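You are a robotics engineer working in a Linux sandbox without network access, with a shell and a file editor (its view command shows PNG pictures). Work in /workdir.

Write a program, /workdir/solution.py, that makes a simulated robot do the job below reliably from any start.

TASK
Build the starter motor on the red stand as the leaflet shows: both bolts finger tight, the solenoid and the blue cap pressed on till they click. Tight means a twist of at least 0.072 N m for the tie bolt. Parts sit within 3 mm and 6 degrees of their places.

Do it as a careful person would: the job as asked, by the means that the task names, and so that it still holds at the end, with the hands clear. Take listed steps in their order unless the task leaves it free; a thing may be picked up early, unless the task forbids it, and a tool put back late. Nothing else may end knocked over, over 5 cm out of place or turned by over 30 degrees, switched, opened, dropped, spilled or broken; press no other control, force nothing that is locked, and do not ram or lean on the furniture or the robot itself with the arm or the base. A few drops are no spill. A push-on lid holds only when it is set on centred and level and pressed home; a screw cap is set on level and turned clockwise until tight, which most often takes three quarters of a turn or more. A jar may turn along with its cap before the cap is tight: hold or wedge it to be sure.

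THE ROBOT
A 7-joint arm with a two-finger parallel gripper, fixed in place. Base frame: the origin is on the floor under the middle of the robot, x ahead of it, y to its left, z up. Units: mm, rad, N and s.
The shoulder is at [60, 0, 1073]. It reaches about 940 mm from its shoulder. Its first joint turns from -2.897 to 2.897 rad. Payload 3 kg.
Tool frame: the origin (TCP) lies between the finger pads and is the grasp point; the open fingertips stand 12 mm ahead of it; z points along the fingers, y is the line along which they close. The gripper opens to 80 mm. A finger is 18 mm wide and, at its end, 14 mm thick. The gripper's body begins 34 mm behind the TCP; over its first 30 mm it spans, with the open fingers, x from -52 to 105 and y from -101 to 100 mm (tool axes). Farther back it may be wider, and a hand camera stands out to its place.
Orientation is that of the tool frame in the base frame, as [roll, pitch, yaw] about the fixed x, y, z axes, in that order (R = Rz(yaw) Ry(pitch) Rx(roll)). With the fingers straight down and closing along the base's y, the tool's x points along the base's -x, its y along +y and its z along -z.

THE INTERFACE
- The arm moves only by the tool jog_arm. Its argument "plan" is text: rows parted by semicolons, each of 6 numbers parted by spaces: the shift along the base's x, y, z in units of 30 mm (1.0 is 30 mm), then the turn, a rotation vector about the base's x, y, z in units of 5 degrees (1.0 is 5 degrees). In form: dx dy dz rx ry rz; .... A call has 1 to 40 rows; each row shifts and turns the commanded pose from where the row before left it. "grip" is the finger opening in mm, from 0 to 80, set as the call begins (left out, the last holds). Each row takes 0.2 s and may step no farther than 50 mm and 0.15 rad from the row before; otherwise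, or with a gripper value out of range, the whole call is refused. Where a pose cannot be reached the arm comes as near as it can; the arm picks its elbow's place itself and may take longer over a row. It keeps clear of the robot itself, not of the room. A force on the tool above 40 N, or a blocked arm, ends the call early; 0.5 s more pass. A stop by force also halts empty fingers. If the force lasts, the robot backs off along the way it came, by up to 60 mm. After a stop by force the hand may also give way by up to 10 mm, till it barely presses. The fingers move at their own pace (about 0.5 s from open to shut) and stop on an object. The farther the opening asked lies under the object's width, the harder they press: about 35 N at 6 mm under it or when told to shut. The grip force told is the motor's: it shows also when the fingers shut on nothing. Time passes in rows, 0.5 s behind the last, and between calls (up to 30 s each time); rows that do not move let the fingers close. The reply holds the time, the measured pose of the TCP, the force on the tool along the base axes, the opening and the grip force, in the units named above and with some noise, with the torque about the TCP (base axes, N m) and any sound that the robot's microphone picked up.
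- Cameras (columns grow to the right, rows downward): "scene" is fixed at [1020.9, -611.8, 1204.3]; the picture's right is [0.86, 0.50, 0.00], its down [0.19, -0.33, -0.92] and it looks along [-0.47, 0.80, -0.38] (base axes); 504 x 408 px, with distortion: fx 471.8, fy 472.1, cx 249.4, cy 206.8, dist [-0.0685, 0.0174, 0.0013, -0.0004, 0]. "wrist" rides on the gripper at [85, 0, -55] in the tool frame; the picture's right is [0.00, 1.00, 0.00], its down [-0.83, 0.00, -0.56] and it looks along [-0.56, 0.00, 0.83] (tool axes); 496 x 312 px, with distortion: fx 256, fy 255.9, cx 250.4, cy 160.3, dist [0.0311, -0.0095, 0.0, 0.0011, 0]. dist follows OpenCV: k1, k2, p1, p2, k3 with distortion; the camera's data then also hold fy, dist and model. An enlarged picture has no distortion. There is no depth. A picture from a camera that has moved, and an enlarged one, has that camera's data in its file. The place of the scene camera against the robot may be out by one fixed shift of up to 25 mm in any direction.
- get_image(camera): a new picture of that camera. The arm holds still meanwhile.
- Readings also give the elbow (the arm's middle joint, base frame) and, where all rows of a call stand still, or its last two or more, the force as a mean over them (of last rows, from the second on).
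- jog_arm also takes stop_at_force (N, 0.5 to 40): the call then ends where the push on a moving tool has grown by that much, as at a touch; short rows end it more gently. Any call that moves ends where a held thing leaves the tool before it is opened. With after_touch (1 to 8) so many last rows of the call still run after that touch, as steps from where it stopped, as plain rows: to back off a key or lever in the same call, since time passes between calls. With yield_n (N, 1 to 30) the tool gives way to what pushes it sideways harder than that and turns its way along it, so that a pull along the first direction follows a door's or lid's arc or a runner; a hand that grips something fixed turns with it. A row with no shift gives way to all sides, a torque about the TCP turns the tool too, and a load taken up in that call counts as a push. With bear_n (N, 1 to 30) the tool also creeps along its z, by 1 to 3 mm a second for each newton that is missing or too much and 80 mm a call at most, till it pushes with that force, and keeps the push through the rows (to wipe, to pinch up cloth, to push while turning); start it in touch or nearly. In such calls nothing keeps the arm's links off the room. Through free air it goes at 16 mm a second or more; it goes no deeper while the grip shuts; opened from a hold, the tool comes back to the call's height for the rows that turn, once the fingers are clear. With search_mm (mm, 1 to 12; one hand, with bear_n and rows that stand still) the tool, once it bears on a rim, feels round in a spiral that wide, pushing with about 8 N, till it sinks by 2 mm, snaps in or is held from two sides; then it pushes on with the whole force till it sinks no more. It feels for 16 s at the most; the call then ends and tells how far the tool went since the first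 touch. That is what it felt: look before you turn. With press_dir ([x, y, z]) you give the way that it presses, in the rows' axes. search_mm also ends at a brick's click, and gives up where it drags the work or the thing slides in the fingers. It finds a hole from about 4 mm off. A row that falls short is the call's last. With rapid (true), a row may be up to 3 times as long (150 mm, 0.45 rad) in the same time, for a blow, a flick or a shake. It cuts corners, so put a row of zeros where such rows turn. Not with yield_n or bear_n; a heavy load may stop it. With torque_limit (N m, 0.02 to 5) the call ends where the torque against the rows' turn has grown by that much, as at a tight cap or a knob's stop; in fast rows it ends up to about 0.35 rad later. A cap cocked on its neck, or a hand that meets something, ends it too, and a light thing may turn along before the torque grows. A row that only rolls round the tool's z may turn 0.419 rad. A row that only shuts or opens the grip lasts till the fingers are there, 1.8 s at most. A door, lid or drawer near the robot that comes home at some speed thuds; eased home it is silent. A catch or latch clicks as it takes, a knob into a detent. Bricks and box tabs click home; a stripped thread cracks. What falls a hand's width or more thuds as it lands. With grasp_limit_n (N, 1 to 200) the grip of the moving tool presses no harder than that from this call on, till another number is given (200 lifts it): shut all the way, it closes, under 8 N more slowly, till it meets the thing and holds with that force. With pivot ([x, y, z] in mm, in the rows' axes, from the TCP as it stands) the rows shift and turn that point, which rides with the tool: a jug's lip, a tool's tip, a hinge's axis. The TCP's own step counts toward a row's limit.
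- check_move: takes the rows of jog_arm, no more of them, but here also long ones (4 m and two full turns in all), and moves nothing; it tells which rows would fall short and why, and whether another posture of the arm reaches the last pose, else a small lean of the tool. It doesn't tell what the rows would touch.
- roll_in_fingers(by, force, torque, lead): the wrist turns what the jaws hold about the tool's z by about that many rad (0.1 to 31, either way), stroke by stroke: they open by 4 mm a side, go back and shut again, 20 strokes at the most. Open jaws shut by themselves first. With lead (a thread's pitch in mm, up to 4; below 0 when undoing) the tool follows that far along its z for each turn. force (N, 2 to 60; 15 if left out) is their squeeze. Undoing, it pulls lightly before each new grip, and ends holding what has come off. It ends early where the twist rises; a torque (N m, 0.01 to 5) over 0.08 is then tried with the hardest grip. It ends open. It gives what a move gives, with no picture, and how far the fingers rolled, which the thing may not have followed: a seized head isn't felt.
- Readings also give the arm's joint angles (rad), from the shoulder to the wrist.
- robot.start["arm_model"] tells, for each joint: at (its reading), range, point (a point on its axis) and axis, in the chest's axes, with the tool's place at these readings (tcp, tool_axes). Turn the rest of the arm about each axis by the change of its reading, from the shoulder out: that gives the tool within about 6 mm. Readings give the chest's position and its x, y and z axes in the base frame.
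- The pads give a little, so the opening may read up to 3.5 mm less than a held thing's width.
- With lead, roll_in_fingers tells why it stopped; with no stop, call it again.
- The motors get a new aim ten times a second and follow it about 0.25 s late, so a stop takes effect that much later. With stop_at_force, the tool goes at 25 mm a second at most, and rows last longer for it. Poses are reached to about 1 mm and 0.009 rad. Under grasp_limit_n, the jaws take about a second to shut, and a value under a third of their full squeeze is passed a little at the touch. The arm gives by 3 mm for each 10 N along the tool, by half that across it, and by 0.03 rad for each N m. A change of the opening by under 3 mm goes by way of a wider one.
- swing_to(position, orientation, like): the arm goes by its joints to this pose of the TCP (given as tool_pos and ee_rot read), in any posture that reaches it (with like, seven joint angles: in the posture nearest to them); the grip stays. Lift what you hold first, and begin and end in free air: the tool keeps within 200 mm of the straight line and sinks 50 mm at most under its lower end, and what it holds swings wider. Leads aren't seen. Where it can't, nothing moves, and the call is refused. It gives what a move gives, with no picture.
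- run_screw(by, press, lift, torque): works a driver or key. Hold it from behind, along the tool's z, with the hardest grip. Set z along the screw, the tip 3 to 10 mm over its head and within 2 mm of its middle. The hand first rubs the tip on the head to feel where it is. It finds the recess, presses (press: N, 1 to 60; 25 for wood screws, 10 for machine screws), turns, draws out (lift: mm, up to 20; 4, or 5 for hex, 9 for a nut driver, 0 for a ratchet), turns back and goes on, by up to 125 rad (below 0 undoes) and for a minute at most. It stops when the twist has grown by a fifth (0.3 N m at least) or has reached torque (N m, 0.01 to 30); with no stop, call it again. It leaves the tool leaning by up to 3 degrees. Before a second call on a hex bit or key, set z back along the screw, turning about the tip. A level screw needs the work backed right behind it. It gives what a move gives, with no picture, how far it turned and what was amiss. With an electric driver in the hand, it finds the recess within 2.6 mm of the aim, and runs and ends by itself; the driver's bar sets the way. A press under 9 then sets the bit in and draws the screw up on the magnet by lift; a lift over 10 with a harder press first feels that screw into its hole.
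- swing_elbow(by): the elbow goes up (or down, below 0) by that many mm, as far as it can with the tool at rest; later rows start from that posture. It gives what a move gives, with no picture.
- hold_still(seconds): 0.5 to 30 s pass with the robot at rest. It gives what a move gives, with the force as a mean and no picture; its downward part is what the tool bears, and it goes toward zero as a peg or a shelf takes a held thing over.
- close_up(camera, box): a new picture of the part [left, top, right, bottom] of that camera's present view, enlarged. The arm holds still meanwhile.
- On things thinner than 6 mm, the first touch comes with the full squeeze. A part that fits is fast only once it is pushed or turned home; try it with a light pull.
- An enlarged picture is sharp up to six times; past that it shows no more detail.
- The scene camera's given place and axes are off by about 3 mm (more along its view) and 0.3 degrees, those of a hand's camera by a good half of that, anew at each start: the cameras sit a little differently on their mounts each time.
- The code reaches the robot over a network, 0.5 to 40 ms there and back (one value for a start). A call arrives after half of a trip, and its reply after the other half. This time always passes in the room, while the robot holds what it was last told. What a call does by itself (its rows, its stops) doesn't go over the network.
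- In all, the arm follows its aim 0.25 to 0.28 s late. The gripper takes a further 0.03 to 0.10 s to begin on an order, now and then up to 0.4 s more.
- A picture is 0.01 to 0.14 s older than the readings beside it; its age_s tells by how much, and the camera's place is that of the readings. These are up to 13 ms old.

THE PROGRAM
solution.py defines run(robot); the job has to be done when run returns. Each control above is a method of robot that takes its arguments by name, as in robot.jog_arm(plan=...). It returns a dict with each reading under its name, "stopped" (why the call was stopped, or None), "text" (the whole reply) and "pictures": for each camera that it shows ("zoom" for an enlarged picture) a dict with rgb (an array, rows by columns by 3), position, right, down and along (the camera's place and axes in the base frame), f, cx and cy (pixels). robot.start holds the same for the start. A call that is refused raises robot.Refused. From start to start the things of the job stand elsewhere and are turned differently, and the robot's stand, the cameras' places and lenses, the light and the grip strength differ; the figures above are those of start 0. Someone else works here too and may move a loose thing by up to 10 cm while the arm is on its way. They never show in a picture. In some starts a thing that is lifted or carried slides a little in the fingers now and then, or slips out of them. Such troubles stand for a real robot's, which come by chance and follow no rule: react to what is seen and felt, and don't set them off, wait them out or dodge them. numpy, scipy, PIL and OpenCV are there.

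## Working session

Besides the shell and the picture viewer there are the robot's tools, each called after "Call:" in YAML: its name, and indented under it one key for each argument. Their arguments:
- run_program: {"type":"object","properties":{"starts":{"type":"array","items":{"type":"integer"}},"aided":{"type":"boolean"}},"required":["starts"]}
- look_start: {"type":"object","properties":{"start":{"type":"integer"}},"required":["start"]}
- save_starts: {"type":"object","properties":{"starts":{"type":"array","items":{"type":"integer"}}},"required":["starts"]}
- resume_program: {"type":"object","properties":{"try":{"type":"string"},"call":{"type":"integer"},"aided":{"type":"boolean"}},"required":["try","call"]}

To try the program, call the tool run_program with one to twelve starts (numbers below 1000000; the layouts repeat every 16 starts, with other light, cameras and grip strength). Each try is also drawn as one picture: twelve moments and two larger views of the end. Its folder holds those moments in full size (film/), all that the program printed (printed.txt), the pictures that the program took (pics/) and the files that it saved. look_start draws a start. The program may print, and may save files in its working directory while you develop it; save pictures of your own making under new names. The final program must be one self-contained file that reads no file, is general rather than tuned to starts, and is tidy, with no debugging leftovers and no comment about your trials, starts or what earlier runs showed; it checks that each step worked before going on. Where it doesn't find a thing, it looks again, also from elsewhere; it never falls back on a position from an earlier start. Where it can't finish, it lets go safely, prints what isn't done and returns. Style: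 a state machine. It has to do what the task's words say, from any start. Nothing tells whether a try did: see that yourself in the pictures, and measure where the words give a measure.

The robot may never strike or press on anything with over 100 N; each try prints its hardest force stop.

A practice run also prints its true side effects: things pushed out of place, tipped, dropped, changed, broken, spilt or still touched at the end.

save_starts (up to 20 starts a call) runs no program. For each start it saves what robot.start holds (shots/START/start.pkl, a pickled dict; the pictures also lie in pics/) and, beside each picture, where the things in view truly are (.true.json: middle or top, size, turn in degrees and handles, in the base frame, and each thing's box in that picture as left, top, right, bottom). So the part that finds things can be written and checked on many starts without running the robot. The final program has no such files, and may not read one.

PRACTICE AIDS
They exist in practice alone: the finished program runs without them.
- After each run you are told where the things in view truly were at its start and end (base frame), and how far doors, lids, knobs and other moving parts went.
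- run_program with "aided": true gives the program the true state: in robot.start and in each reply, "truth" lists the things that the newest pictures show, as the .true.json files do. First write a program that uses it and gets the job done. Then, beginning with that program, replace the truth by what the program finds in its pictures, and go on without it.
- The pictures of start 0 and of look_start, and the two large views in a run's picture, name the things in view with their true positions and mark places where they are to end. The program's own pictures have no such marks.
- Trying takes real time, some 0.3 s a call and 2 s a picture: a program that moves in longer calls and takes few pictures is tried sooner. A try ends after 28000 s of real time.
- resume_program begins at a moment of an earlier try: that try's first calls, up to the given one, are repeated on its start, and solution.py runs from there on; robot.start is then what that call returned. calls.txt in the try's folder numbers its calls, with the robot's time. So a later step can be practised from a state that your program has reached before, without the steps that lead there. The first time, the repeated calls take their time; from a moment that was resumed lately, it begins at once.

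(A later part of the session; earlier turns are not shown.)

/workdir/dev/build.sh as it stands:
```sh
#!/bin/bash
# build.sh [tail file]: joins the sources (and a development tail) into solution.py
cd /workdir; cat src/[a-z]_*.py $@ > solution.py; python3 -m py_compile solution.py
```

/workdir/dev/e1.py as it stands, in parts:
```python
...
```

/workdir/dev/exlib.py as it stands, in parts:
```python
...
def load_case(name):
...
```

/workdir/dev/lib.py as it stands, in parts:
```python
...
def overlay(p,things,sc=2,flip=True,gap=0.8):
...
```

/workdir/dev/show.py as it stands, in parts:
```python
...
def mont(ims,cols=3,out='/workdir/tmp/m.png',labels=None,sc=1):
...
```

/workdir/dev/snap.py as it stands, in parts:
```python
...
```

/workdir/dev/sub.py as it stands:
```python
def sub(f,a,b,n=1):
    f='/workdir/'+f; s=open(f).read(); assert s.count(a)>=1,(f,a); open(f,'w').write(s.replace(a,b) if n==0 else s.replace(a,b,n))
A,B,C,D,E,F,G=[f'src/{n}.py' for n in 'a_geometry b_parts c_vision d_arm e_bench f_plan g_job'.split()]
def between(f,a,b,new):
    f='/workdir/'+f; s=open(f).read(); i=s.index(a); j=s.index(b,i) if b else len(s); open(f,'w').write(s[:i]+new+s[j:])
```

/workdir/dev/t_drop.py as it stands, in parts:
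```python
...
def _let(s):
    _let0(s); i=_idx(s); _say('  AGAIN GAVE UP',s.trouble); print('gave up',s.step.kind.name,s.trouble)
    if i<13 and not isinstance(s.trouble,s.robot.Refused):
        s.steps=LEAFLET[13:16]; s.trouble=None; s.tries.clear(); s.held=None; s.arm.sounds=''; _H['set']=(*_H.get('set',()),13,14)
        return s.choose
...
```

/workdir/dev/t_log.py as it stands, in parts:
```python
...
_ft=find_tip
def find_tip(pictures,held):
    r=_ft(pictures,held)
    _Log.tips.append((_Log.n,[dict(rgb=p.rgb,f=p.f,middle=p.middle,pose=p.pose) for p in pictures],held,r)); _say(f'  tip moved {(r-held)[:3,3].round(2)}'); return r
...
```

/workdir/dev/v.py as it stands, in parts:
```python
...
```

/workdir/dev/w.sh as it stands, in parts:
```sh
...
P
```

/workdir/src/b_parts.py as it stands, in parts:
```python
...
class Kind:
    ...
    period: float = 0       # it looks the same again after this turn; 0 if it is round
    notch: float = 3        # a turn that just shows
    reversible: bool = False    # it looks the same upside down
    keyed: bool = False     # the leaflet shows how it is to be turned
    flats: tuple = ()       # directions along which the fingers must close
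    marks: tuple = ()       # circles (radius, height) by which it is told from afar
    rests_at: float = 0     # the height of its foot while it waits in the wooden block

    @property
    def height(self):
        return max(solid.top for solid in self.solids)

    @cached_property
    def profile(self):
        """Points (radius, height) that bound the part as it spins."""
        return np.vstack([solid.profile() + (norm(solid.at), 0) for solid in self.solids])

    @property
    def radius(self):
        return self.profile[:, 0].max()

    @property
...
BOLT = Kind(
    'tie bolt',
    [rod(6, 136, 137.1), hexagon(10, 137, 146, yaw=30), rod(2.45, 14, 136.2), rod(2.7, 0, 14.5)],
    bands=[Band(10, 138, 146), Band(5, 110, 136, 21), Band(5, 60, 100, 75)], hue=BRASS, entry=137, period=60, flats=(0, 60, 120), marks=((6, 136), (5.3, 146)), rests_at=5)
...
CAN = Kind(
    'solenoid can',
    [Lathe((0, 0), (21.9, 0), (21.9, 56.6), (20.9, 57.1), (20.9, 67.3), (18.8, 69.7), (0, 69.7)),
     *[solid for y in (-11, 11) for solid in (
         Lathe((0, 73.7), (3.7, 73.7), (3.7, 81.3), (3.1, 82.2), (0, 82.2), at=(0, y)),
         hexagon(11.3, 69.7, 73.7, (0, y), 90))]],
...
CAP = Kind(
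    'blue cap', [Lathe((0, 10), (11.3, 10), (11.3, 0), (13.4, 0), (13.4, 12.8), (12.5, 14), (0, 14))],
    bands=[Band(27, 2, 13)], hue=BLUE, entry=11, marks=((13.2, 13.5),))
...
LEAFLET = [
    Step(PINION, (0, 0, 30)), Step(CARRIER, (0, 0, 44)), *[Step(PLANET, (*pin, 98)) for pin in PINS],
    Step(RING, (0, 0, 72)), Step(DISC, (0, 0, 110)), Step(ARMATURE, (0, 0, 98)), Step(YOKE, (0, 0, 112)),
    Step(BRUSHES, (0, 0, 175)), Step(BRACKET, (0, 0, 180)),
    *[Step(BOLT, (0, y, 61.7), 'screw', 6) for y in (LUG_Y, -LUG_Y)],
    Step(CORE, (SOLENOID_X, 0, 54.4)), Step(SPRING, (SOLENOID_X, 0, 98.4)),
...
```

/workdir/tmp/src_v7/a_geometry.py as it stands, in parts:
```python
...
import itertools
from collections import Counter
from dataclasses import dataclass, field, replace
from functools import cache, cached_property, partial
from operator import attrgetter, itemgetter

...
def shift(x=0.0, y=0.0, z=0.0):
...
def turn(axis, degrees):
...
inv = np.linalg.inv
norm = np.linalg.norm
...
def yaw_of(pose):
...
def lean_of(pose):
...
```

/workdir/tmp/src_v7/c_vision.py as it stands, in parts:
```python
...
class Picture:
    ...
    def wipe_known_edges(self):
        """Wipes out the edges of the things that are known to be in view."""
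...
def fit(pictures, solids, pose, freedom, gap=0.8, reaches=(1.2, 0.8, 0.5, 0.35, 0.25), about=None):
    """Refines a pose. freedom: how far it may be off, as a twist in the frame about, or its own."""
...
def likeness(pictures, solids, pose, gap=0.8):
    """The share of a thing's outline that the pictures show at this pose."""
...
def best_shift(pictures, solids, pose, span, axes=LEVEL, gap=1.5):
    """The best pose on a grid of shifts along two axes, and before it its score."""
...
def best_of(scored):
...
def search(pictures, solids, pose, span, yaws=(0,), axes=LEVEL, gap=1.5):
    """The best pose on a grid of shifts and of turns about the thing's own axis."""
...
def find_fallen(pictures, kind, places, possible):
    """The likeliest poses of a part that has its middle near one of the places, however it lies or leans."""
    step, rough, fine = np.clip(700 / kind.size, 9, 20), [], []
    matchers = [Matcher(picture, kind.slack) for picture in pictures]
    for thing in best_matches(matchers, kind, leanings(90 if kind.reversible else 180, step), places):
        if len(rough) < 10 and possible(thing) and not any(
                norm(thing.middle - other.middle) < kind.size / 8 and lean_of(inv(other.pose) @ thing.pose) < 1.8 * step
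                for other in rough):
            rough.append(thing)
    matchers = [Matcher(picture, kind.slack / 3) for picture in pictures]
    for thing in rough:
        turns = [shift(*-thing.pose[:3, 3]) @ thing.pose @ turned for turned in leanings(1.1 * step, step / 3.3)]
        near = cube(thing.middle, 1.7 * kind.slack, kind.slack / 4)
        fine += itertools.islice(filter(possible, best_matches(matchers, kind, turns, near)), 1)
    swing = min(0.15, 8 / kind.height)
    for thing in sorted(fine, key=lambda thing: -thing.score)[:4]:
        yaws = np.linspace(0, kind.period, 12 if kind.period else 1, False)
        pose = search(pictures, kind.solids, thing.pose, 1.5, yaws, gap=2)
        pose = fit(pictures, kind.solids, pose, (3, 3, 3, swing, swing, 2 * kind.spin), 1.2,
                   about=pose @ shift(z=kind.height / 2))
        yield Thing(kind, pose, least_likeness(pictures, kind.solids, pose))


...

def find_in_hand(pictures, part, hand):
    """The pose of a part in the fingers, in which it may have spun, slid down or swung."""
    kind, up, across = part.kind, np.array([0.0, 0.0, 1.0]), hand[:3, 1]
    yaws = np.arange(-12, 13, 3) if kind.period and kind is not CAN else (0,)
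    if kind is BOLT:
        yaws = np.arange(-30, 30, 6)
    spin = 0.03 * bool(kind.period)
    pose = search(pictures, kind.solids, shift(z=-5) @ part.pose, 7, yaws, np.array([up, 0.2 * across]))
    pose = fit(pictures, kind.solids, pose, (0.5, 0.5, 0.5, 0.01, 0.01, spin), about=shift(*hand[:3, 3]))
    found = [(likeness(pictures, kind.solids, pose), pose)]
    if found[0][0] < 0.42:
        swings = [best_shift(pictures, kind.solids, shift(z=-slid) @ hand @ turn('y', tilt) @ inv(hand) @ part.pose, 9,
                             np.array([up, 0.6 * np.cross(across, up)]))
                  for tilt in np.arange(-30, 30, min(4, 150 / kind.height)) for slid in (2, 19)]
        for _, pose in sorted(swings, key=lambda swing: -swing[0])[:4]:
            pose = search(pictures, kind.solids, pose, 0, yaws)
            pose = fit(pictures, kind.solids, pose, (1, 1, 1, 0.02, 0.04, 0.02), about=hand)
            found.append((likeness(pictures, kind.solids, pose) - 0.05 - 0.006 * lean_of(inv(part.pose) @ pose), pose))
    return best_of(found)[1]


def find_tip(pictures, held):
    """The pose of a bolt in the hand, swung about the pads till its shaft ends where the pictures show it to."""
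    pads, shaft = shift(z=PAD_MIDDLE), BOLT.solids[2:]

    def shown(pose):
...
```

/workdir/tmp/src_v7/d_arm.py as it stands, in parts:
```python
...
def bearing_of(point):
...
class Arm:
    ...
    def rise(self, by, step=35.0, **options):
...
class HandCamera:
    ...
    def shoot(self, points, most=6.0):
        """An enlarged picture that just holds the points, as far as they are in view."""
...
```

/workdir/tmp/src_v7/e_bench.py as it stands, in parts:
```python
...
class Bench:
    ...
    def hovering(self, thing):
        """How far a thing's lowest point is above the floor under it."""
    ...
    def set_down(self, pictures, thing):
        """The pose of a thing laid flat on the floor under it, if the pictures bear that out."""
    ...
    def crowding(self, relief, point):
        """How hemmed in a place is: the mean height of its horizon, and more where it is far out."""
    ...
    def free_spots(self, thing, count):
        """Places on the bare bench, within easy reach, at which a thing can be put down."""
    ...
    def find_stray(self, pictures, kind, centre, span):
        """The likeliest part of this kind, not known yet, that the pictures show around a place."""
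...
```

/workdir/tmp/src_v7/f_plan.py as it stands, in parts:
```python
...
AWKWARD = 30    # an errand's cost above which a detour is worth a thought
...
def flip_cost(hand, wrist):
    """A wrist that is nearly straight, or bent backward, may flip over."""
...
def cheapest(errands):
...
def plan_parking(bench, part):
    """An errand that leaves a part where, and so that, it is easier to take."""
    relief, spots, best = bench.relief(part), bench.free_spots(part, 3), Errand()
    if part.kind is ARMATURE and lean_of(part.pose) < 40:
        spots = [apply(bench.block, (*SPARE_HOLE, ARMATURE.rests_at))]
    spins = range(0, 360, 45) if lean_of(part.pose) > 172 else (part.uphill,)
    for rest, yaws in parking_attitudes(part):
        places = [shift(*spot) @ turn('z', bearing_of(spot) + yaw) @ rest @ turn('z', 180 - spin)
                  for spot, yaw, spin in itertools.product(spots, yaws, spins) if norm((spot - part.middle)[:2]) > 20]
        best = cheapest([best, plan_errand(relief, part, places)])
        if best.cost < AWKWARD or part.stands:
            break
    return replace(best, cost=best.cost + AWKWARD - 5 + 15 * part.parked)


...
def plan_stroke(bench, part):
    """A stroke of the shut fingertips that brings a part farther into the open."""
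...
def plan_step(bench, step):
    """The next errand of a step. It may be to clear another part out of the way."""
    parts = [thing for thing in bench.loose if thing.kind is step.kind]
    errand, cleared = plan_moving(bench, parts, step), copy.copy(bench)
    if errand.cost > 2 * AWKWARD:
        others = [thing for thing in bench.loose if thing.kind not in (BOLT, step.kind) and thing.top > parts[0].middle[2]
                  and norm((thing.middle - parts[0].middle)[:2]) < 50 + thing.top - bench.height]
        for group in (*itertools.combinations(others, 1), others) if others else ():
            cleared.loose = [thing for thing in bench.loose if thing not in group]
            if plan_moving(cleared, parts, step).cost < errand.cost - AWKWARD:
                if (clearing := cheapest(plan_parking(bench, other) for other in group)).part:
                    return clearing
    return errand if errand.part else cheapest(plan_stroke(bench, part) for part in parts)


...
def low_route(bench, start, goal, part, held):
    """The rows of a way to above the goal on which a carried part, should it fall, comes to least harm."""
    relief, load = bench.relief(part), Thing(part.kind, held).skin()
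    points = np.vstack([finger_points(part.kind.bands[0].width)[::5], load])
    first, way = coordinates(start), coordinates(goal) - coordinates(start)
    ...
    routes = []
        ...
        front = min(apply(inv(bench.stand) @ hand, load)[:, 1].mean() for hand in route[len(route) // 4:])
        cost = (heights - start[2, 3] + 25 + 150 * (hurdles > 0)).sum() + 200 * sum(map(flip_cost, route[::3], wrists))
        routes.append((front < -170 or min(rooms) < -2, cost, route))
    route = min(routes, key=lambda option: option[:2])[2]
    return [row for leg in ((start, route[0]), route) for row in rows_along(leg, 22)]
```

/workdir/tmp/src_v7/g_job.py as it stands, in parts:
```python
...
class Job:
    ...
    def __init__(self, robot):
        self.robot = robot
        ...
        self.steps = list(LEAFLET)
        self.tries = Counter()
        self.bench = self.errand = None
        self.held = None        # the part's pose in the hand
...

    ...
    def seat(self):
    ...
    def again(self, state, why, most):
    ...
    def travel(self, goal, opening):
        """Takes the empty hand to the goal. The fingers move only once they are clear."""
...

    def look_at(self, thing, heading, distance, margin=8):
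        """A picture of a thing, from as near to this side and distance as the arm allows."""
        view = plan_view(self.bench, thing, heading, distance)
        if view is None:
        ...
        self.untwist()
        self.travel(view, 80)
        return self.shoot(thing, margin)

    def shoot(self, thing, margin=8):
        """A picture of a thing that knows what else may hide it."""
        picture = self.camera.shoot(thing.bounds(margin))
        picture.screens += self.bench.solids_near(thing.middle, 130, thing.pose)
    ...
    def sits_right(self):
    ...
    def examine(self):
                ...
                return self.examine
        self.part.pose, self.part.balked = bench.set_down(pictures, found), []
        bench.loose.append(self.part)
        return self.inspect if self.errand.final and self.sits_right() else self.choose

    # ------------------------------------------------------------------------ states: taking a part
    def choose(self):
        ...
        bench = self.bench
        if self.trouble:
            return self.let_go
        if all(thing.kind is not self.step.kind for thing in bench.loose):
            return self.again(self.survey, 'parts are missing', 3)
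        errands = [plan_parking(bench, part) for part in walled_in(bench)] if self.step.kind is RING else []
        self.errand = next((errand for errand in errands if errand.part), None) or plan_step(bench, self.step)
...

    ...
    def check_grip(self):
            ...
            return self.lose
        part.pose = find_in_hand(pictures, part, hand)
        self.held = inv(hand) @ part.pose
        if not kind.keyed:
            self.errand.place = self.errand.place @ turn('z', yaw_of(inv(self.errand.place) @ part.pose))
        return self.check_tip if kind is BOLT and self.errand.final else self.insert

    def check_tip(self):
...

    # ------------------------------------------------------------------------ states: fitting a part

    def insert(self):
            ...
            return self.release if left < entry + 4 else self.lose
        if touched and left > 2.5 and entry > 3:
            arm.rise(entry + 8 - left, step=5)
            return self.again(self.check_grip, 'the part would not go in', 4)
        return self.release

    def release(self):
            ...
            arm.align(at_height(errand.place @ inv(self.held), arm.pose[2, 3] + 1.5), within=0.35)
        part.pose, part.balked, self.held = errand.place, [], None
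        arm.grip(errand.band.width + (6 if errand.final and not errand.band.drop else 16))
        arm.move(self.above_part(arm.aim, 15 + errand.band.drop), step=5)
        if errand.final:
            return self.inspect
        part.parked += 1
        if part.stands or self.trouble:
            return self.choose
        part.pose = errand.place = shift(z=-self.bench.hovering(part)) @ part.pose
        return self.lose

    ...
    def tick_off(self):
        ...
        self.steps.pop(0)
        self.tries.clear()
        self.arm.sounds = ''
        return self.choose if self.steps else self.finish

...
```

View /workdir/tmp/m.png

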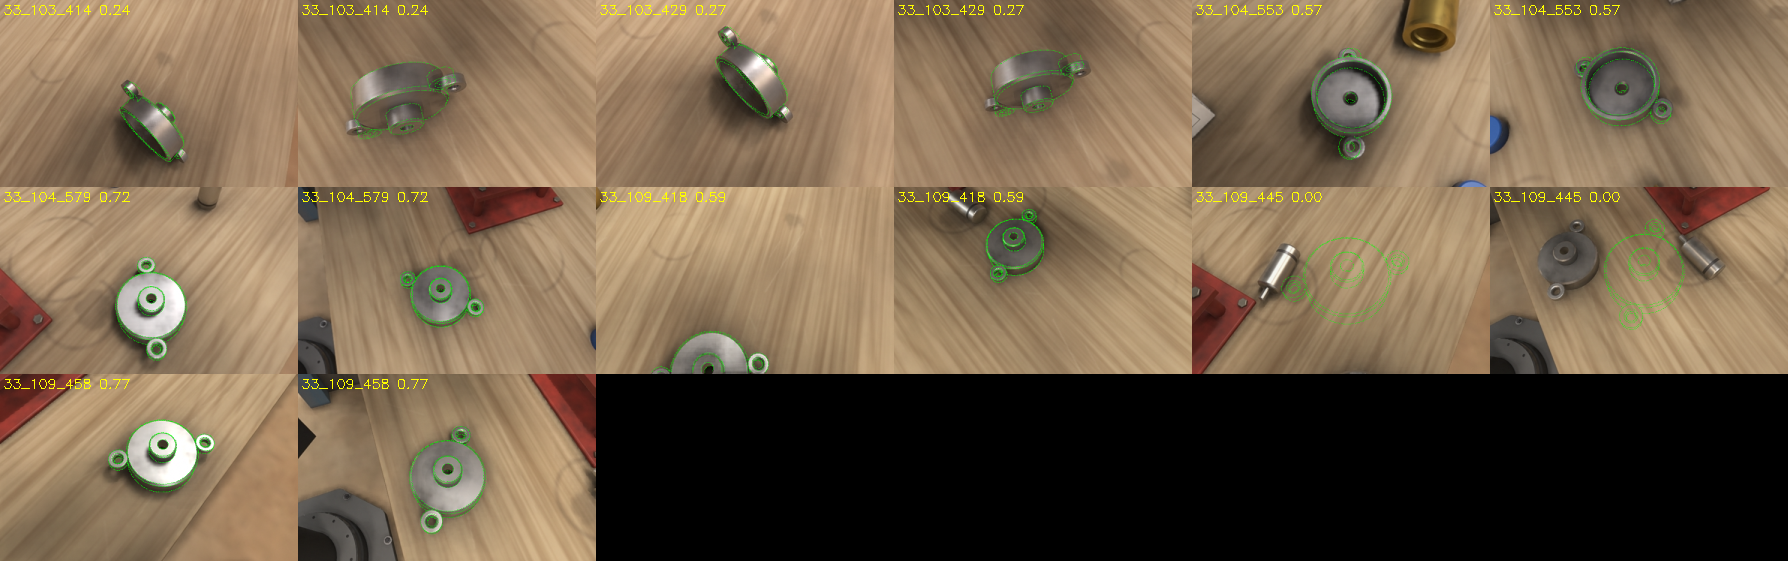

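```bash
cd /workdir/dev; cat > /tmp/q.py <<'E'
from exlib import *
ims=[];lab=[]
for n in ['33_103_414','33_103_429']:
    b,k,P,c,acc=load_case(n)
    for p in P: p.wipe_known_edges()
    best=b.find_stray(P,k,c,50)
    for p in P:
        print([round(likeness([p],k.solids,best.pose@turn('z',y)),2) for y in range(-45,46,5)])
        q=search([p],k.solids,best.pose,6,range(-45,46,5)); q=fit([p],k.solids,q,(2,2,2,.03,.03,.05)); print(likeness([p],k.solids,q),(q-best.pose)[:3,3].round(1),yaw_of(inv(best.pose)@q))
        ims.append(overlay(p,[(k.solids,best.pose)],1).copy()); lab.append(n)
mont(ims,2,labels=lab)
E
python3 - < /tmp/q.py
```

```text
[np.float64(0.39), np.float64(0.37), np.float64(0.39), np.float64(0.42), np.float64(0.44), np.float64(0.44), np.float64(0.47), np.float64(0.52), np.float64(0.51), np.float64(0.46), np.float64(0.45), np.float64(0.45), np.float64(0.45), np.float64(0.45), np.float64(0.46), np.float64(0.43), np.float64(0.4), np.float64(0.39), np.float64(0.43)]
0.6534509877758571 [ 0.9  0.4 -0.1] -10.493678037709392
[np.float64(0.3), np.float64(0.31), np.float64(0.29), np.float64(0.3), np.float64(0.38), np.float64(0.46), np.float64(0.37), np.float64(0.33), np.float64(0.33), np.float64(0.34), np.float64(0.32), np.float64(0.32), np.float64(0.34), np.float64(0.34), np.float64(0.34), np.float64(0.34), np.float64(0.35), np.float64(0.36), np.float64(0.36)]
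0.515089575885592 [ 0.2  0.3 -0.4] -18.788777468477008
[np.float64(0.42), np.float64(0.43), np.float64(0.43), np.float64(0.43), np.float64(0.44), np.float64(0.44), np.float64(0.45), np.float64(0.49), np.float64(0.56), np.float64(0.5), np.float64(0.46), np.float64(0.48), np.float64(0.49), np.float64(0.48), np.float64(0.49), np.float64(0.51), np.float64(0.5), np.float64(0.47), np.float64(0.47)]
0.5999309674418696 [0.4 0.1 0.1] -5.386573285671662
[np.float64(0.25), np.float64(0.25), np.float64(0.25), np.float64(0.27), np.float64(0.35), np.float64(0.34), np.float64(0.28), np.float64(0.26), np.float64(0.28), np.float64(0.28), np.float64(0.26), np.float64(0.24), np.float64(0.25), np.float64(0.26), np.float64(0.26), np.float64(0.27), np.float64(0.28), np.float64(0.27), np.float64(0.29)]
0.3910607112692887 [-0.8  0.1 -0.2] -24.067382081832744
```

View /workdir/tmp/m.png

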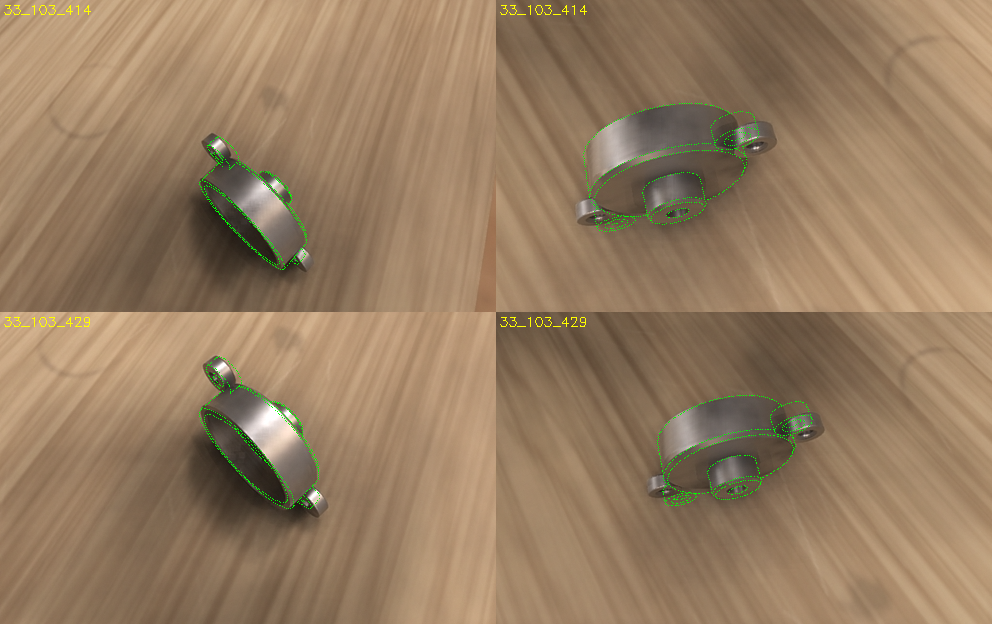

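```bash
cd /workdir/dev; python3 - <<'E'
from sub import *
sub(C,"""        yaws = np.linspace(0, kind.period, 12 if kind.period else 1, False)
        pose = search(pictures, kind.solids, thing.pose, 1.5, yaws, gap=2)
""","""        pose = search(pictures, kind.solids, thing.pose, 1.5, kind.yaws, gap=2)
""")
E
./build.sh dev/t_log.py; python3 e1.py 33_103_414 33_103_429 33_104_850 33_100_133 33_100_410 33_102_511 33_103_249 2>&1 | cut -c1-200; cat h1.py; python3 h1.py 31 32 33 | tail -50 | cut -c1-200
```

```text
33_103_414 brac 9s 0.24 lean 90 > 90 [310, -114, 30] 
33_103_429 brac 9s 0.35 lean 88 > 90 [310, -114, 30] 
33_104_850 can 8s 0.58 lean 91 > 90 [399, 98, 22] | 0.58 d0.5 lean 90
33_100_133 carr 7s 0.46 lean 72 > 72 [-125, -61, 15] | 0.46 d0.3 lean 72
33_100_410 ring 6s 0.80 lean 180 > 180 [50, 126, 7] | 0.75 d1.2 lean 180
33_102_511 spri 3s 0.36 lean 88 > 90 [-161, 27, 58] | 0.43 d0.5 lean 90
33_103_249 gear 8s 0.76 lean 180 > 180 [218, 26, 23] | 0.76 d0.4 lean 180
import glob,re,sys,collections
low=collections.defaultdict(list)
for run in map(int,sys.argv[1:]):
  for f in sorted(glob.glob(f'/workdir/runs/{run:03d}_start*/log.txt')):
    L=open(f).read().split('\n')
    for i,l in enumerate(L):
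        if l.startswith('CHECK_GRIP'):
            S=[]
            for m in L[i+1:i+8]:
                if re.match('[A-Z]',m): break
                if m.startswith('  see') and 'grip[' in m: S.append((float(m.split(']')[1].split()[0]),m.split('grip[')[1][:-1],m.split('[')[1].split(']')[0]))
            if not S: continue
            k=l.split(' call')[0][11:]; low[k].append(S[0][0]); b=max(S); g=list(map(float,S[0][1].split()))
            if abs(g[2])>2.5 or b[0]>S[0][0]+0.04: print(f[14:25],k,'pic',S[0][2],S[0][0],S[0][1],'| best',b[:2] if b is not S[0] else '')
for k,v in low.items(): print(k,len(v),sorted(v)[:4],sorted(v)[len(v)//2])
031_start80 field yoke pic 49 0.64 2.37 -1.24 3.28 0.05 -0.08 -0.04 | best 
031_start80 solenoid can pic 110 0.39 -1.10 -2.20 3.20 -0.00 0.03 -0.29 | best (0.82, '-0.97 -0.95 1.85 0.11 -9.28 -0.24')
031_start81 return spring pic 99 0.48 -5.57 -0.31 6.33 8.42 0.79 -8.46 | best 
031_start81 blue cap pic 109 0.7 0.59 0.07 11.81 -0.02 0.06 0.00 | best 
031_start83 pinion drive pic 9 0.66 -0.09 -1.02 -2.77 -0.12 -0.02 -0.00 | best 
031_start84 planet carrier pic 14 0.18 -0.33 1.41 11.16 -0.03 0.07 -11.85 | best (0.3, '-5.63 0.12 15.21 4.53 -26.94 -10.05')
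031_start84 planet carrier pic 15 0.18 -0.34 2.00 14.75 -0.06 0.08 -2.76 | best (0.37, '-5.72 1.44 12.28 5.12 -29.64 -10.24')
031_start92 tie bolt pic 96 0.63 -0.07 -0.34 5.43 -0.05 0.17 -5.93 | best 
031_start95 return spring pic 119 0.59 0.31 -0.45 2.57 1.51 0.22 2.57 | best 
033_start10 tie bolt pic 106 0.41 0.20 0.69 0.64 -0.07 -0.06 -17.95 | best (0.46, '-5.15 0.09 4.59 0.41 -6.09 -6.02')
033_start10 return spring pic 137 0.65 2.32 0.58 2.85 3.89 -0.22 4.60 | best 
033_start10 ring gear pic 41 0.79 -0.72 0.86 -2.77 -0.01 0.56 -0.01 | best 
033_start10 bearing disc pic 56 0.31 1.37 0.63 0.05 -0.01 0.15 -0.04 | best (0.69, '0.13 -0.02 1.40 -0.77 -1.97 0.44')
033_start10 brush ring pic 102 0.37 0.65 0.90 1.09 0.02 0.26 -0.12 | best (0.44, '-3.67 0.10 4.70 0.06 -1.74 -0.19')
033_start10 return spring pic 164 0.37 -7.27 1.05 8.47 7.65 0.66 -9.17 | best (0.43, '3.69 -0.28 1.93 -2.54 -13.15 2.24')
033_start10 brush ring pic 75 0.4 0.71 0.62 0.02 -0.03 -0.02 0.16 | best (0.54, '-1.05 0.30 1.00 -0.35 0.42 -0.28')
033_start10 planet gear pic 24 0.55 -0.09 0.13 3.38 -0.02 0.21 0.08 | best 
033_start10 rear bracket pic 87 0.31 1.05 -1.19 1.94 -3.18 0.04 -4.99 | best (0.6, '0.34 -0.66 4.22 -1.28 2.81 -2.90')
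033_start10 solenoid core pic 130 0.54 -1.53 0.18 2.69 -0.01 0.06 -0.00 | best 
033_start97 return spring pic 115 0.48 -4.29 -0.10 5.21 2.00 -0.08 -2.25 | best 
033_start97 solenoid can pic 120 0.07 3.61 1.45 4.04 -0.04 -0.31 0.00 | best (0.15, '5.20 -0.07 -1.91 -0.00 17.08 -0.00')
033_start97 solenoid can pic 121 0.11 3.25 1.01 3.62 -0.03 -0.32 0.00 | best (0.18, '2.98 1.60 9.42 -0.00 15.24 -0.08')
033_start97 solenoid can pic 122 0.09 2.44 0.28 2.66 -0.01 -0.35 0.00 | best (0.13, '5.33 1.23 12.28 -0.23 20.25 0.22')
033_start97 solenoid can pic 123 0.15 2.97 1.26 3.30 0.01 -0.35 -0.01 | best (0.16, '9.67 0.25 6.14 -0.03 20.45 0.04')
033_start97 solenoid can pic 124 0.13 3.01 0.78 3.36 0.03 -0.35 -0.01 | best (0.18, '1.58 1.35 7.97 0.01 9.88 -0.05')
033_start97 solenoid can pic 125 0.08 2.60 -0.05 2.86 0.03 -0.33 -0.01 | best (0.13, '-0.49 0.86 4.85 -0.01 22.62 0.04')
033_start98 planet carrier pic 14 0.22 0.42 0.04 12.78 0.01 -0.12 0.00 | best (0.64, '-2.23 0.15 12.51 -0.82 -21.25 0.16')
033_start98 field yoke pic 87 0.2 8.03 -1.06 6.99 -0.01 0.10 0.02 | best (0.81, '1.82 0.19 4.11 -0.22 -18.99 0.21')
pinion drive 22 [0.56, 0.59, 0.59, 0.6] 0.63
planet carrier 25 [0.18, 0.18, 0.22, 0.28] 0.63
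planet gear 63 [0.38, 0.44, 0.52, 0.53] 0.64
ring gear 22 [0.5, 0.66, 0.68, 0.68] 0.74
bearing disc 28 [0.28, 0.31, 0.38, 0.45] 0.66
armature 20 [0.42, 0.43, 0.44, 0.46] 0.5
field yoke 19 [0.2, 0.58, 0.64, 0.64] 0.7
brush ring 20 [0.31, 0.35, 0.37, 0.4] 0.53
rear bracket 20 [0.31, 0.57, 0.6, 0.63] 0.68
tie bolt 40 [0.4, 0.41, 0.44, 0.52] 0.6
solenoid core 22 [0.54, 0.54, 0.56, 0.58] 0.65
return spring 17 [0.37, 0.48, 0.48, 0.49] 0.58
solenoid can 23 [0.07, 0.08, 0.09, 0.11] 0.62
blue cap 16 [0.58, 0.69, 0.69, 0.7] 0.73
```

```bash
cd /workdir/dev; grep -h -A8 'CHECK_GRIP planet carrier' ../runs/03[23]_*/log.txt | grep -E 'see.*grip' | cut -c1-150; ./w.sh 33 103 108 140 | cut -c1-220 | head -70; python3 v.py 33 103 14 15 -b
```

```text
  see [20] 0.55 stand[0.19 -0.15 98.94 -0.17 0.44 -119.97] grip[0.63 0.80 -0.34 0.11 -0.05 0.03]
  see [14] 0.58 stand[1.09 -0.33 98.89 0.02 -0.14 0.07] grip[-0.47 -0.07 1.06 0.23 -0.13 0.18]
  see [14] 0.29 stand[-0.87 1.22 98.14 0.09 0.14 122.78] grip[0.34 1.06 0.65 -0.50 0.22 -2.83]
  see [14] 0.28 stand[3.87 -4.93 92.37 0.04 13.70 119.94] grip[-2.58 0.08 8.38 0.05 13.78 -0.01]
  see [14] 0.28 stand[-0.79 3.21 96.32 -0.13 0.20 119.94] grip[-1.04 0.20 2.75 0.21 0.28 -0.06]
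  see [14] 0.25 stand[-0.49 2.47 95.50 -0.07 2.06 117.00] grip[-1.74 0.19 3.72 0.67 2.13 2.86]
  see [14] 0.23 stand[-3.45 8.25 96.49 -0.15 -2.60 116.94] grip[-4.22 0.17 3.22 0.76 -2.54 2.86]
  see [15] 0.28 stand[-4.03 -1.19 100.34 -0.05 -0.87 116.74] grip[0.18 1.48 -0.02 0.16 0.25 0.39]
  see [15] 0.28 stand[-9.02 9.01 103.32 0.09 -11.90 117.14] grip[-1.77 1.13 -1.46 -0.07 -10.79 0.02]
  see [15] 0.29 stand[-4.13 0.61 101.42 -0.51 -3.33 117.04] grip[0.53 1.15 -1.09 0.55 -2.21 0.02]
  see [15] 0.26 stand[-6.59 4.76 102.53 -0.92 -7.48 123.06] grip[-0.70 1.07 -1.57 -0.19 -6.42 -5.84]
  see [15] 0.27 stand[-8.41 7.64 102.06 -0.40 -9.63 119.96] grip[-2.07 1.20 -0.52 -0.12 -8.53 -2.75]
  see [20] 0.72 stand[-0.34 0.00 98.54 0.21 0.21 -120.22] grip[0.81 0.36 0.85 0.17 -0.02 -0.04]
  see [21] 0.70 stand[-0.20 -0.60 99.82 0.07 -0.11 119.55] grip[-0.53 -0.34 0.35 0.15 0.00 0.57]
  see [14] 0.64 stand[0.23 -0.38 100.00 0.25 -0.24 0.01] grip[0.13 0.68 1.03 0.30 0.08 0.21]
  see [25] 0.65 stand[0.76 -0.40 98.63 -0.08 -0.18 -0.16] grip[0.27 0.41 0.17 -0.10 0.28 0.15]
  see [14] 0.70 stand[-0.57 0.44 99.65 -0.16 -0.13 120.19] grip[0.74 1.10 0.03 0.07 0.27 0.05]
  see [14] 0.22 stand[-0.99 0.64 87.30 0.12 -0.04 0.08] grip[0.42 0.04 12.78 0.01 -0.12 0.00]
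  see [14] 0.64 stand[-1.80 21.13 90.95 21.25 0.73 0.22] grip[-2.23 0.15 12.51 -0.82 -21.25 0.16]
  see [14] 0.63 stand[-1.77 21.94 90.93 21.85 0.72 0.16] grip[-2.56 0.14 12.71 -0.81 -21.85 0.22]
  see [14] 0.62 stand[-1.66 19.67 91.08 20.25 0.60 0.21] grip[-1.58 0.11 12.07 -0.68 -20.25 0.10]
  see [14] 0.63 stand[-1.79 20.32 91.20 20.94 0.73 0.33] grip[-1.67 0.11 12.16 -0.82 -20.94 0.04]
  see [14] 0.60 stand[0.75 0.69 98.34 0.30 0.12 119.95] grip[-0.05 -1.49 1.17 -0.16 0.08 0.37]
CHECK_GRIP planet carrier call=113
see [14] 0.29 stand[-0.8 1.2 98.1 0.0 0.1 122.7] grip[0.3 1.0 0.6 -0.5 0.2 -2.8]
see [14] 0.28 stand[3.8 -4.9 92.3 0.0 13.7 119.9] grip[-2.5 0.0 8.3 0.0 13.7 -0.0]
see [14] 0.28 stand[-0.7 3.2 96.3 -0.1 0.2 119.9] grip[-1.0 0.2 2.7 0.2 0.2 -0.0]
see [14] 0.25 stand[-0.4 2.4 95.5 -0.0 2.0 117.0] grip[-1.7 0.1 3.7 0.6 2.1 2.8]
see [14] 0.23 stand[-3.4 8.2 96.4 -0.1 -2.6 116.9] grip[-4.2 0.1 3.2 0.7 -2.5 2.8]
#119 32 F8 p=[421.7, 540.6, 881.0] F=[-0.2, -0.6, -0.2] w=41.2 row 11: TOUCH
#122 4 SEARCH p=[416.8, 542.8, 867.0] F=[0.8, -0.2, 1.8] w=41.2 went: [-3.7, 2.3, -14.1] | row 4: SANK; RESET
AGAIN the part would not go in
CHECK_GRIP planet carrier call=123
see [15] 0.28 stand[-4.0 -1.1 100.3 -0.0 -0.8 116.7] grip[0.1 1.4 -0.0 0.1 0.2 0.3]
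see [15] 0.28 stand[-9.0 9.0 103.3 0.0 -11.9 117.1] grip[-1.7 1.1 -1.4 -0.0 -10.7 0.0]
see [15] 0.29 stand[-4.1 0.6 101.4 -0.5 -3.3 117.0] grip[0.5 1.1 -1.0 0.5 -2.2 0.0]
see [15] 0.26 stand[-6.5 4.7 102.5 -0.9 -7.4 123.0] grip[-0.7 1.0 -1.5 -0.1 -6.4 -5.8]
see [15] 0.27 stand[-8.4 7.6 102.0 -0.4 -9.6 119.9] grip[-2.0 1.2 -0.5 -0.1 -8.5 -2.7]
#127 32 F8 p=[422.0, 541.7, 880.9] F=[-0.2, -0.7, 1.4] w=41.2 row 11: TOUCH
#130 4 SEARCH p=[420.2, 542.5, 835.8] F=[0.0, -0.7, 1.4] w=41.2 went: [-1.7, 0.7, -45.1] | row 4: SANK; RESET
INSPECT planet carrier call=132
see [16, 17] 0.74 stand[-0.0 -0.0 43.8 -0.0 0.1 120.8]
LOCATE planet gear call=136
see [18] 0.67 stand[-228.1 -129.4 -0.0 -0.0 -0.0 25.4]
planet gear cost 4.9 tilt 0 lean 0>0 partlean 0>0 w18.5 z14 open 32.5 skew 0,0
see [19] 0.63 stand[-228.1 -129.4 -0.1 0.0 -0.0 25.5]
```

View /workdir/tmp/m.png

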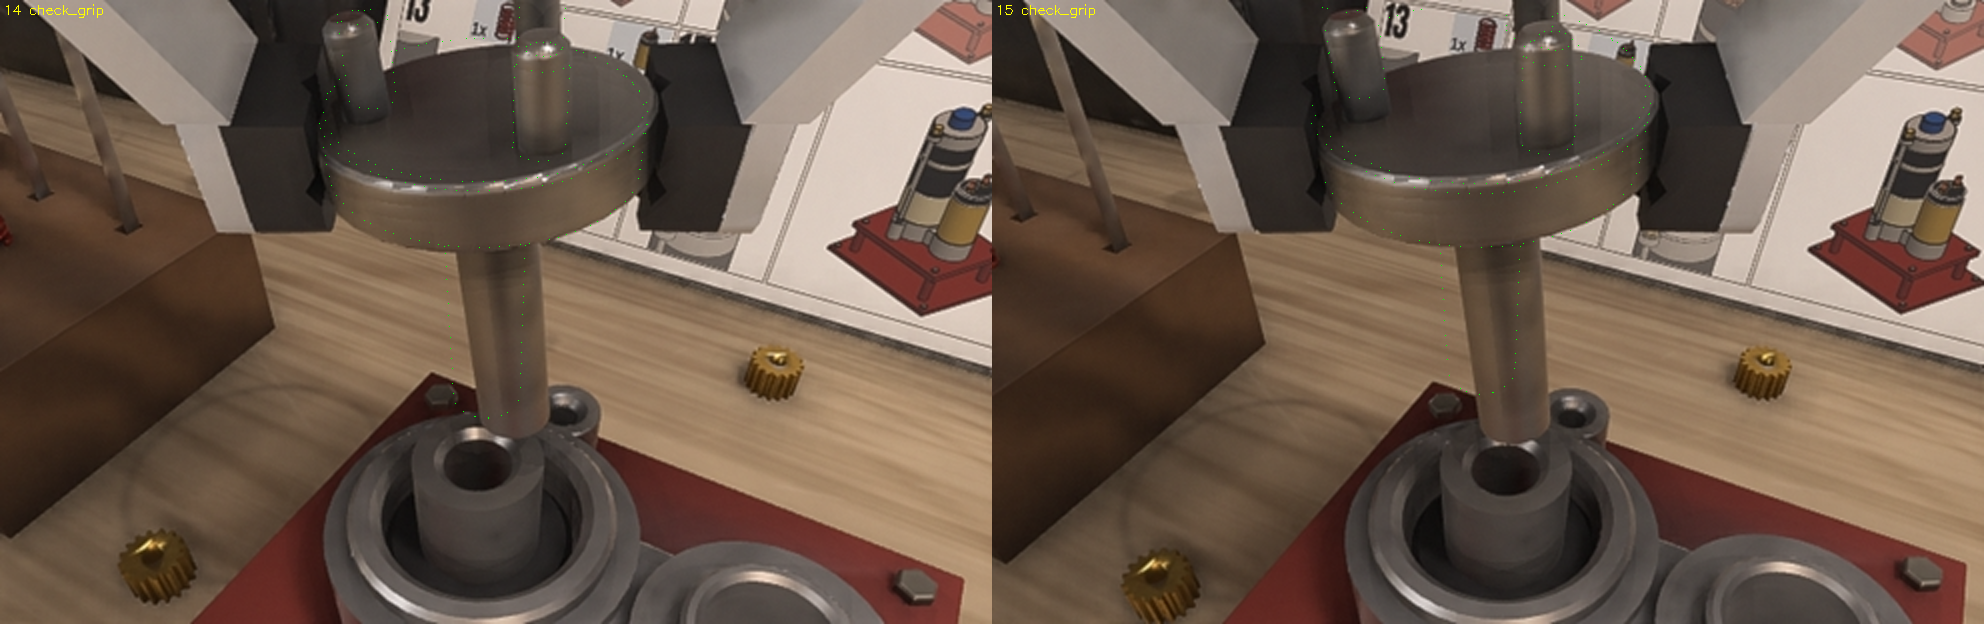

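```bash
cd /workdir/dev; ./w.sh 33 103 100 113 a | cut -c1-200 | head -30; grep -h "skew [1-9]" ../runs/03[0-3]_*/log.txt | cut -c1-120 | sort | head -40; cat mkin.py; ls ../tmp/in | wc -l; ls i*.py h*.py
```

```text
#100 15 {'grip': 80.0} p=[405.1, 564.5, 891.9] F=[-0.3, -0.3, -1.0] w=79.9
see [10, 11] 0.77 stand[-0.4 -0.4 30.3 0.1 0.0 74.8]
TICK_OFF pinion drive call=101
CHOOSE planet carrier call=101
LOCATE planet carrier call=101
#102 30 {'grip': 80.0} p=[398.2, 730.4, 890.1] F=[-0.2, 0.2, -0.2] w=79.9
see [12] 0.67 stand[-155.2 143.4 -0.0 -0.0 0.0 95.7]
APPROACH planet carrier call=103
planet carrier cost 19.7 tilt 10 lean 10>10 partlean 0>0 w42 z51 open 56.0 skew 6,0
#104 13 {'grip': 56.0} p=[411.6, 751.0, 837.6] F=[-0.1, -0.4, 1.3] w=56.3
see [13] 0.61 stand[-155.3 143.4 -0.0 -0.0 -0.0 95.6]
TAKE planet carrier call=105
#106 4 t=190.4 p=[412.7, 751.2, 827.7] F=[-0.5, -0.4, -0.1] w=56.3
#107 4 t=191.8 p=[412.7, 751.2, 827.6] F=[-0.3, 0.1, 0.0] w=56.3
#108 4 t=193.1 p=[412.5, 753.5, 827.5] F=[-0.6, -0.1, 0.3] w=56.3
#109 4 t=194.4 p=[412.7, 752.9, 827.6] F=[-0.1, -1.0, -0.6] w=56.3
#110 16 F5 p=[413.2, 752.3, 791.2] F=[-0.4, -0.2, 0.5] w=56.3
#111 2 {'grip': 0.0} p=[413.1, 752.3, 791.2] F=[0.3, 0.0, -0.5] w=41.2
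CARRY planet carrier call=111
#112 21 t=205.2 p=[422.5, 542.8, 894.0] F=[0.6, 0.0, -1.0] w=41.2
#113 4 t=206.6 p=[422.4, 542.7, 889.6] F=[-0.8, 0.2, -1.9] w=41.2
CHECK_GRIP planet carrier call=113
see [14] 0.29 stand[-0.8 1.2 98.1 0.0 0.1 122.7] grip[0.3 1.0 0.6 -0.5 0.2 -2.8]
see [14] 0.28 stand[3.8 -4.9 92.3 0.0 13.7 119.9] grip[-2.5 0.0 8.3 0.0 13.7 -0.0]
see [14] 0.28 stand[-0.7 3.2 96.3 -0.1 0.2 119.9] grip[-1.0 0.2 2.7 0.2 0.2 -0.0]
see [14] 0.25 stand[-0.4 2.4 95.5 -0.0 2.0 117.0] grip[-1.7 0.1 3.7 0.6 2.1 2.8]
see [14] 0.23 stand[-3.4 8.2 96.4 -0.1 -2.6 116.9] grip[-4.2 0.1 3.2 0.7 -2.5 2.8]
  bearing disc cost 77.3 tilt 30 lean 30>75 partlean 0>105 w22 z23 open 36.0 skew 12,0 PARK
  brush ring cost 19.1 tilt 0 lean 0>0 partlean 0>0 w47 z21 open 61.0 skew 6,0 
  brush ring cost 19.2 tilt 0 lean 0>0 partlean 0>0 w47 z21 open 61.0 skew 6,0 
  pinion drive cost 41.3 tilt 25 lean 25>25 partlean 0>0 w24 z67 open 38.0 skew 6,0 
  pinion drive cost 43.2 tilt 25 lean 25>25 partlean 0>0 w24 z67 open 38.0 skew 12,0 
  pinion drive cost 43.2 tilt 25 lean 25>25 partlean 0>0 w24 z67 open 38.0 skew 12,0 
  planet carrier cost 19.7 tilt 10 lean 10>10 partlean 0>0 w42 z51 open 56.0 skew 6,0 
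  planet gear cost 30.4 tilt 15 lean 15>15 partlean 0>0 w18.5 z19 open 32.5 skew 6,0 
  planet gear cost 39.7 tilt 5 lean 5>5 partlean 0>0 w18.5 z21 open 32.5 skew 6,0 
  planet gear cost 59.6 tilt 5 lean 5>5 partlean 0>0 w18.5 z21 open 80 skew 6,24 
  rear bracket cost 74.1 tilt 35 lean 35>76 partlean 0>105 w22 z34 open 28.0 skew 6,0 PARK
"""collects all inspect pictures -> ../tmp/in/*.pkl"""
from v import *
from snap import *
import os
os.makedirs('../tmp/in',exist_ok=True)
for run in map(int,sys.argv[1:]):
  for d in sorted(glob.glob(f'/workdir/runs/{run:03d}_start*')):
    s=int(d.split('start')[1]); D=load2(run,s); by={}
    for p in D['pics']:
        if p['state']=='inspect': by.setdefault(p['n'],[]).append(p)
    for n,ps in by.items():
        c=[c for c in D['snaps'] if c<n][-1]
        pickle.dump(dict(snaps={0:D['snaps'][c]},pics=ps,acc=ps[0]['fits'][0][1]),open(f'../tmp/in/{ps[0]["fits"][0][0].replace(" ","")}_{run}_{s}_{n:03d}.pkl','wb'))
265
h1.pyls: cannot access 'i*.py': No such file or directory
```

```bash
cd /workdir/dev; python3 - <<'E'
from sub import *
between(C,"def find_in_hand","def find_tip",'''def find_in_hand(pictures, part, hand):
    """The pose of a part in the fingers, in which it may have spun, slid down, swung or cocked."""
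    kind, up, across = part.kind, np.array([0.0, 0.0, 1.0]), hand[:3, 1]
    yaws = np.arange(-12, 13, 3) if kind.period and kind is not CAN else (0,)
    if kind is BOLT:
        yaws = np.arange(-30, 30, 6)
    spin = 0.03 * bool(kind.period)
    pose = search(pictures, kind.solids, shift(z=-5) @ part.pose, 7, yaws, np.array([up, 0.2 * across]))
    pose = fit(pictures, kind.solids, pose, (0.5, 0.5, 0.5, 0.01, 0.01, spin), about=shift(*hand[:3, 3]))
    found = [(likeness(pictures, kind.solids, pose), pose)]
    if found[0][0] < 0.42:
        moves = [shift(z=-slid) @ hand @ turn('y', tilt)
                 for tilt in np.arange(-30, 30, min(4, 150 / kind.height)) for slid in (2, 19)]
        moves += [hand @ turn('x', roll) for roll in np.arange(-13.5, 14, 1.5) if kind is not BOLT]
        axes = np.array([up, 0.6 * np.cross(across, up)])
        guesses = [best_shift(pictures, kind.solids, move @ inv(hand) @ part.pose, 9, axes) for move in moves]
        for _, pose in heapq.nlargest(4, guesses, key=itemgetter(0)):
            pose = search(pictures, kind.solids, pose, 0, yaws)
            pose = fit(pictures, kind.solids, pose, (1, 1, 1, 0.02, 0.04, 0.02), about=hand)
            doubt = 0.05 + 0.006 * lean_of(inv(part.pose) @ pose)
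            found.append((likeness(pictures, kind.solids, pose) - doubt, pose))
    return best_of(found)[1]


''')
# tries per step
sub(G,"        self.tries = Counter()\n","        self.records = defaultdict(Counter)     # for each step: how often what has gone wrong\n")
sub(A,"from collections import Counter","from collections import Counter, defaultdict")
sub(A,"from operator import attrgetter, itemgetter","from operator import itemgetter")
sub(G,'''    @property
    def part(self):''','''    @property
    def tries(self):
        return self.records[len(self.steps)]

    @property
    def part(self):''')
sub(G,"        self.tries.clear()\n","")
sub(G,'''        self.part.pose, self.part.balked = bench.set_down(pictures, found), []
        bench.loose.append(self.part)
        return self.inspect if self.errand.final and self.sits_right() else self.choose
''','''        before, now = (norm((thing.middle - self.seat[:3, 3])[:2]) for thing in (self.part, found))
        self.part.pose, self.part.balked = bench.set_down(pictures, found), []
        bench.loose.append(self.part)
        if self.errand.final and self.sits_right():
            return self.inspect
        return self.recheck if self.errand.final and before < 70 and now > 45 else self.choose

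    def recheck(self):
        """Takes the last step back, to see whether a part that came down on the motor has undone it."""
        bench = self.bench
        if not bench.fitted or LEAFLET[len(bench.fitted) - 1].fastening:
            return self.choose
        part = bench.fitted.pop()
        bench.loose.append(part)
        self.steps.insert(0, LEAFLET[len(bench.fitted)])
        self.errand = replace(self.errand, part=part, place=part.pose, final=True, anyhow=False)
        self.face(part, bearing_of(part.middle), 130 + part.kind.height - part.kind.bands[0].low)
        return self.inspect
''')
sub(G,'''    def look_at(self, thing, heading, distance, margin=8):
        """A picture of a thing, from as near to this side and distance as the arm allows."""
''','''    def face(self, thing, heading, distance):
        """Takes the camera to see a thing from as near to this side and distance as the arm allows."""
''')
sub(G,'''        self.travel(view, 80)
        return self.shoot(thing, margin)
''','''        self.travel(view, 80)

    def look_at(self, thing, heading, distance, margin=8):
        self.face(thing, heading, distance)
        return self.shoot(thing, margin)
''')
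sub(G,'''        part.pose = find_in_hand(pictures, part, hand)
        self.held = inv(hand) @ part.pose
''','''        pose = find_in_hand(pictures, part, hand)
        least = 0.2 if abs(self.arm.opening - self.errand.band.width) < 5 else 0.35
        if likeness(pictures, kind.solids, pose) < least:
            return self.set_aside
        part.pose, self.held = pose, inv(hand) @ pose
''')
sub(G,'''    # ------------------------------------------------------------------------ states: fitting a part
''','''    def set_aside(self):
        """Sets out to put down a part that may hang lower in the fingers than is known, to take it afresh."""
        hanging = shift(z=-35) @ self.arm.aim @ self.held
        spot, = self.bench.free_spots(self.part, 1)
        self.held = inv(self.arm.aim) @ hanging
        place = shift(*spot - (0, 0, 35)) @ turn('z', yaw_of(hanging))
        self.errand = replace(self.errand, place=place, final=False, anyhow=True)
        return self.carry

    # ------------------------------------------------------------------------ states: fitting a part
''')
sub(G,'''        if touched and left > 2.5 and entry > 3:
            arm.rise(entry + 8 - left, step=5)
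            return self.again(self.check_grip, 'the part would not go in', 4)
''','''        if touched and left > 2.5 and entry > 3 and not self.errand.anyhow:
            arm.rise(entry + 8 - left, step=5)
            why = 'the part would not go in'
            return self.again(self.set_aside if self.tries[why] == 3 else self.check_grip, why, 6)
''')
sub(G,'''        part.pose, part.balked, self.held = errand.place, [], None
''','''        part.pose, part.balked, self.held = errand.place, [], None
        if errand.anyhow:
            part.pose = errand.place = shift(z=-self.bench.hovering(part)) @ part.pose
''')
sub(G,'''        if part.stands or self.trouble:
            return self.choose
''','''        if self.trouble:
            return self.let_go
        if part.stands:
            return self.recheck if errand.anyhow else self.choose
''')
sub(F,"    return errand if errand.part else cheapest(plan_stroke(bench, part) for part in parts)\n",
'''    if not errand.part or errand.part.balked and errand.cost > 3 * AWKWARD:
        if (stroke := cheapest(plan_stroke(bench, part) for part in parts)).part:
            return stroke
    return errand
''')
sub(F,"        if best.cost < AWKWARD or part.stands:\n","        if best.cost < AWKWARD or part.stands or best.part and part.kind is CAP:   # a cap tips back onto its top\n")
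sub(F,'''        cost = (heights - start[2, 3] + 25 + 150 * (hurdles > 0)).sum() + 200 * sum(map(flip_cost, route[::3], wrists))
''','''        cost = (heights - start[2, 3] + 25 + 150 * (hurdles > 0)).sum()
        cost += sum(200 * flip_cost(hand, wrist) + 9 * bench.crowding(relief, hand[:3, 3])
                    for hand, wrist in zip(route[::3], wrists))
''')
E
sed -i 's/s.tries.clear(); //' t_drop.py; cat p7.py; ./build.sh dev/t_log.py; python3 p7.py 0 3 7 8 12| cut -c1-200
```

```text
from p1 import *
def bend(hand):
    w,_=posture(hand); return np.degrees(np.arctan2(w[:3,2]@hand[:3,2],-w[:3,0]@hand[:3,2]))
for l in map(int,sys.argv[1:]):
    b=first_bench(l); out=''
    for i,st in enumerate(LEAFLET):
        if i>=13 and i<16:
            e=plan_step(b,st); t=e.part
            h0,h1=t.pose@e.grip@e.skew,e.place@e.grip
            t0=time.time(); R=low_route(b,h0,shift(z=st.kind.entry+8)@h1,t,inv(e.grip))
            out+=f' | {st.kind.name[-6:]} c{e.cost:.0f} lean {180-lean_of(h0):.0f} bend {bend(h0):.0f}>{bend(h1):.0f} min {min(map(bend,R)):.0f} top {max((r@inv(e.grip))[2,3] for r in R)-b.height:.0f} n{len(R)} {time.time()-t0:.1f}s'+('' if e.final else ' PARK')
        t=next(t for t in b.loose if t.kind is st.kind)
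        t.pose=b.stand@shift(*st.seat); b.loose.remove(t); b.fitted.append(t)
    print(l,out,flush=True)
0  | d core c14 lean 40 bend 39>50 min 41 top 90 n23 1.3s | spring c14 lean 40 bend 52>54 min 39 top 121 n35 1.3s | id can c11 lean 40 bend 51>76 min 49 top 135 n20 0.9s
3  | d core c13 lean 40 bend 50>49 min 51 top 90 n17 0.9s | spring c14 lean 40 bend 34>49 min 21 top 119 n40 1.3s | id can c11 lean 40 bend 66>62 min 64 top 131 n26 1.4s
7  | d core c12 lean 40 bend 52>41 min 41 top 89 n26 1.5s | spring c14 lean 40 bend 32>42 min 27 top 187 n40 1.1s | id can c13 lean 35 bend 26>39 min 15 top 135 n37 1.1s
8  | d core c12 lean 40 bend 42>39 min 38 top 89 n20 1.1s | spring c14 lean 40 bend 26>40 min 22 top 188 n39 1.1s | id can c11 lean 40 bend 58>50 min 49 top 131 n23 1.2s
12  | d core c13 lean 40 bend 46>51 min 47 top 90 n20 1.0s | spring c15 lean 40 bend 34>55 min 16 top 119 n35 1.0s | id can c36 lean 20 bend 73>58 min 60 top 56 n24 1.0s PARK
```

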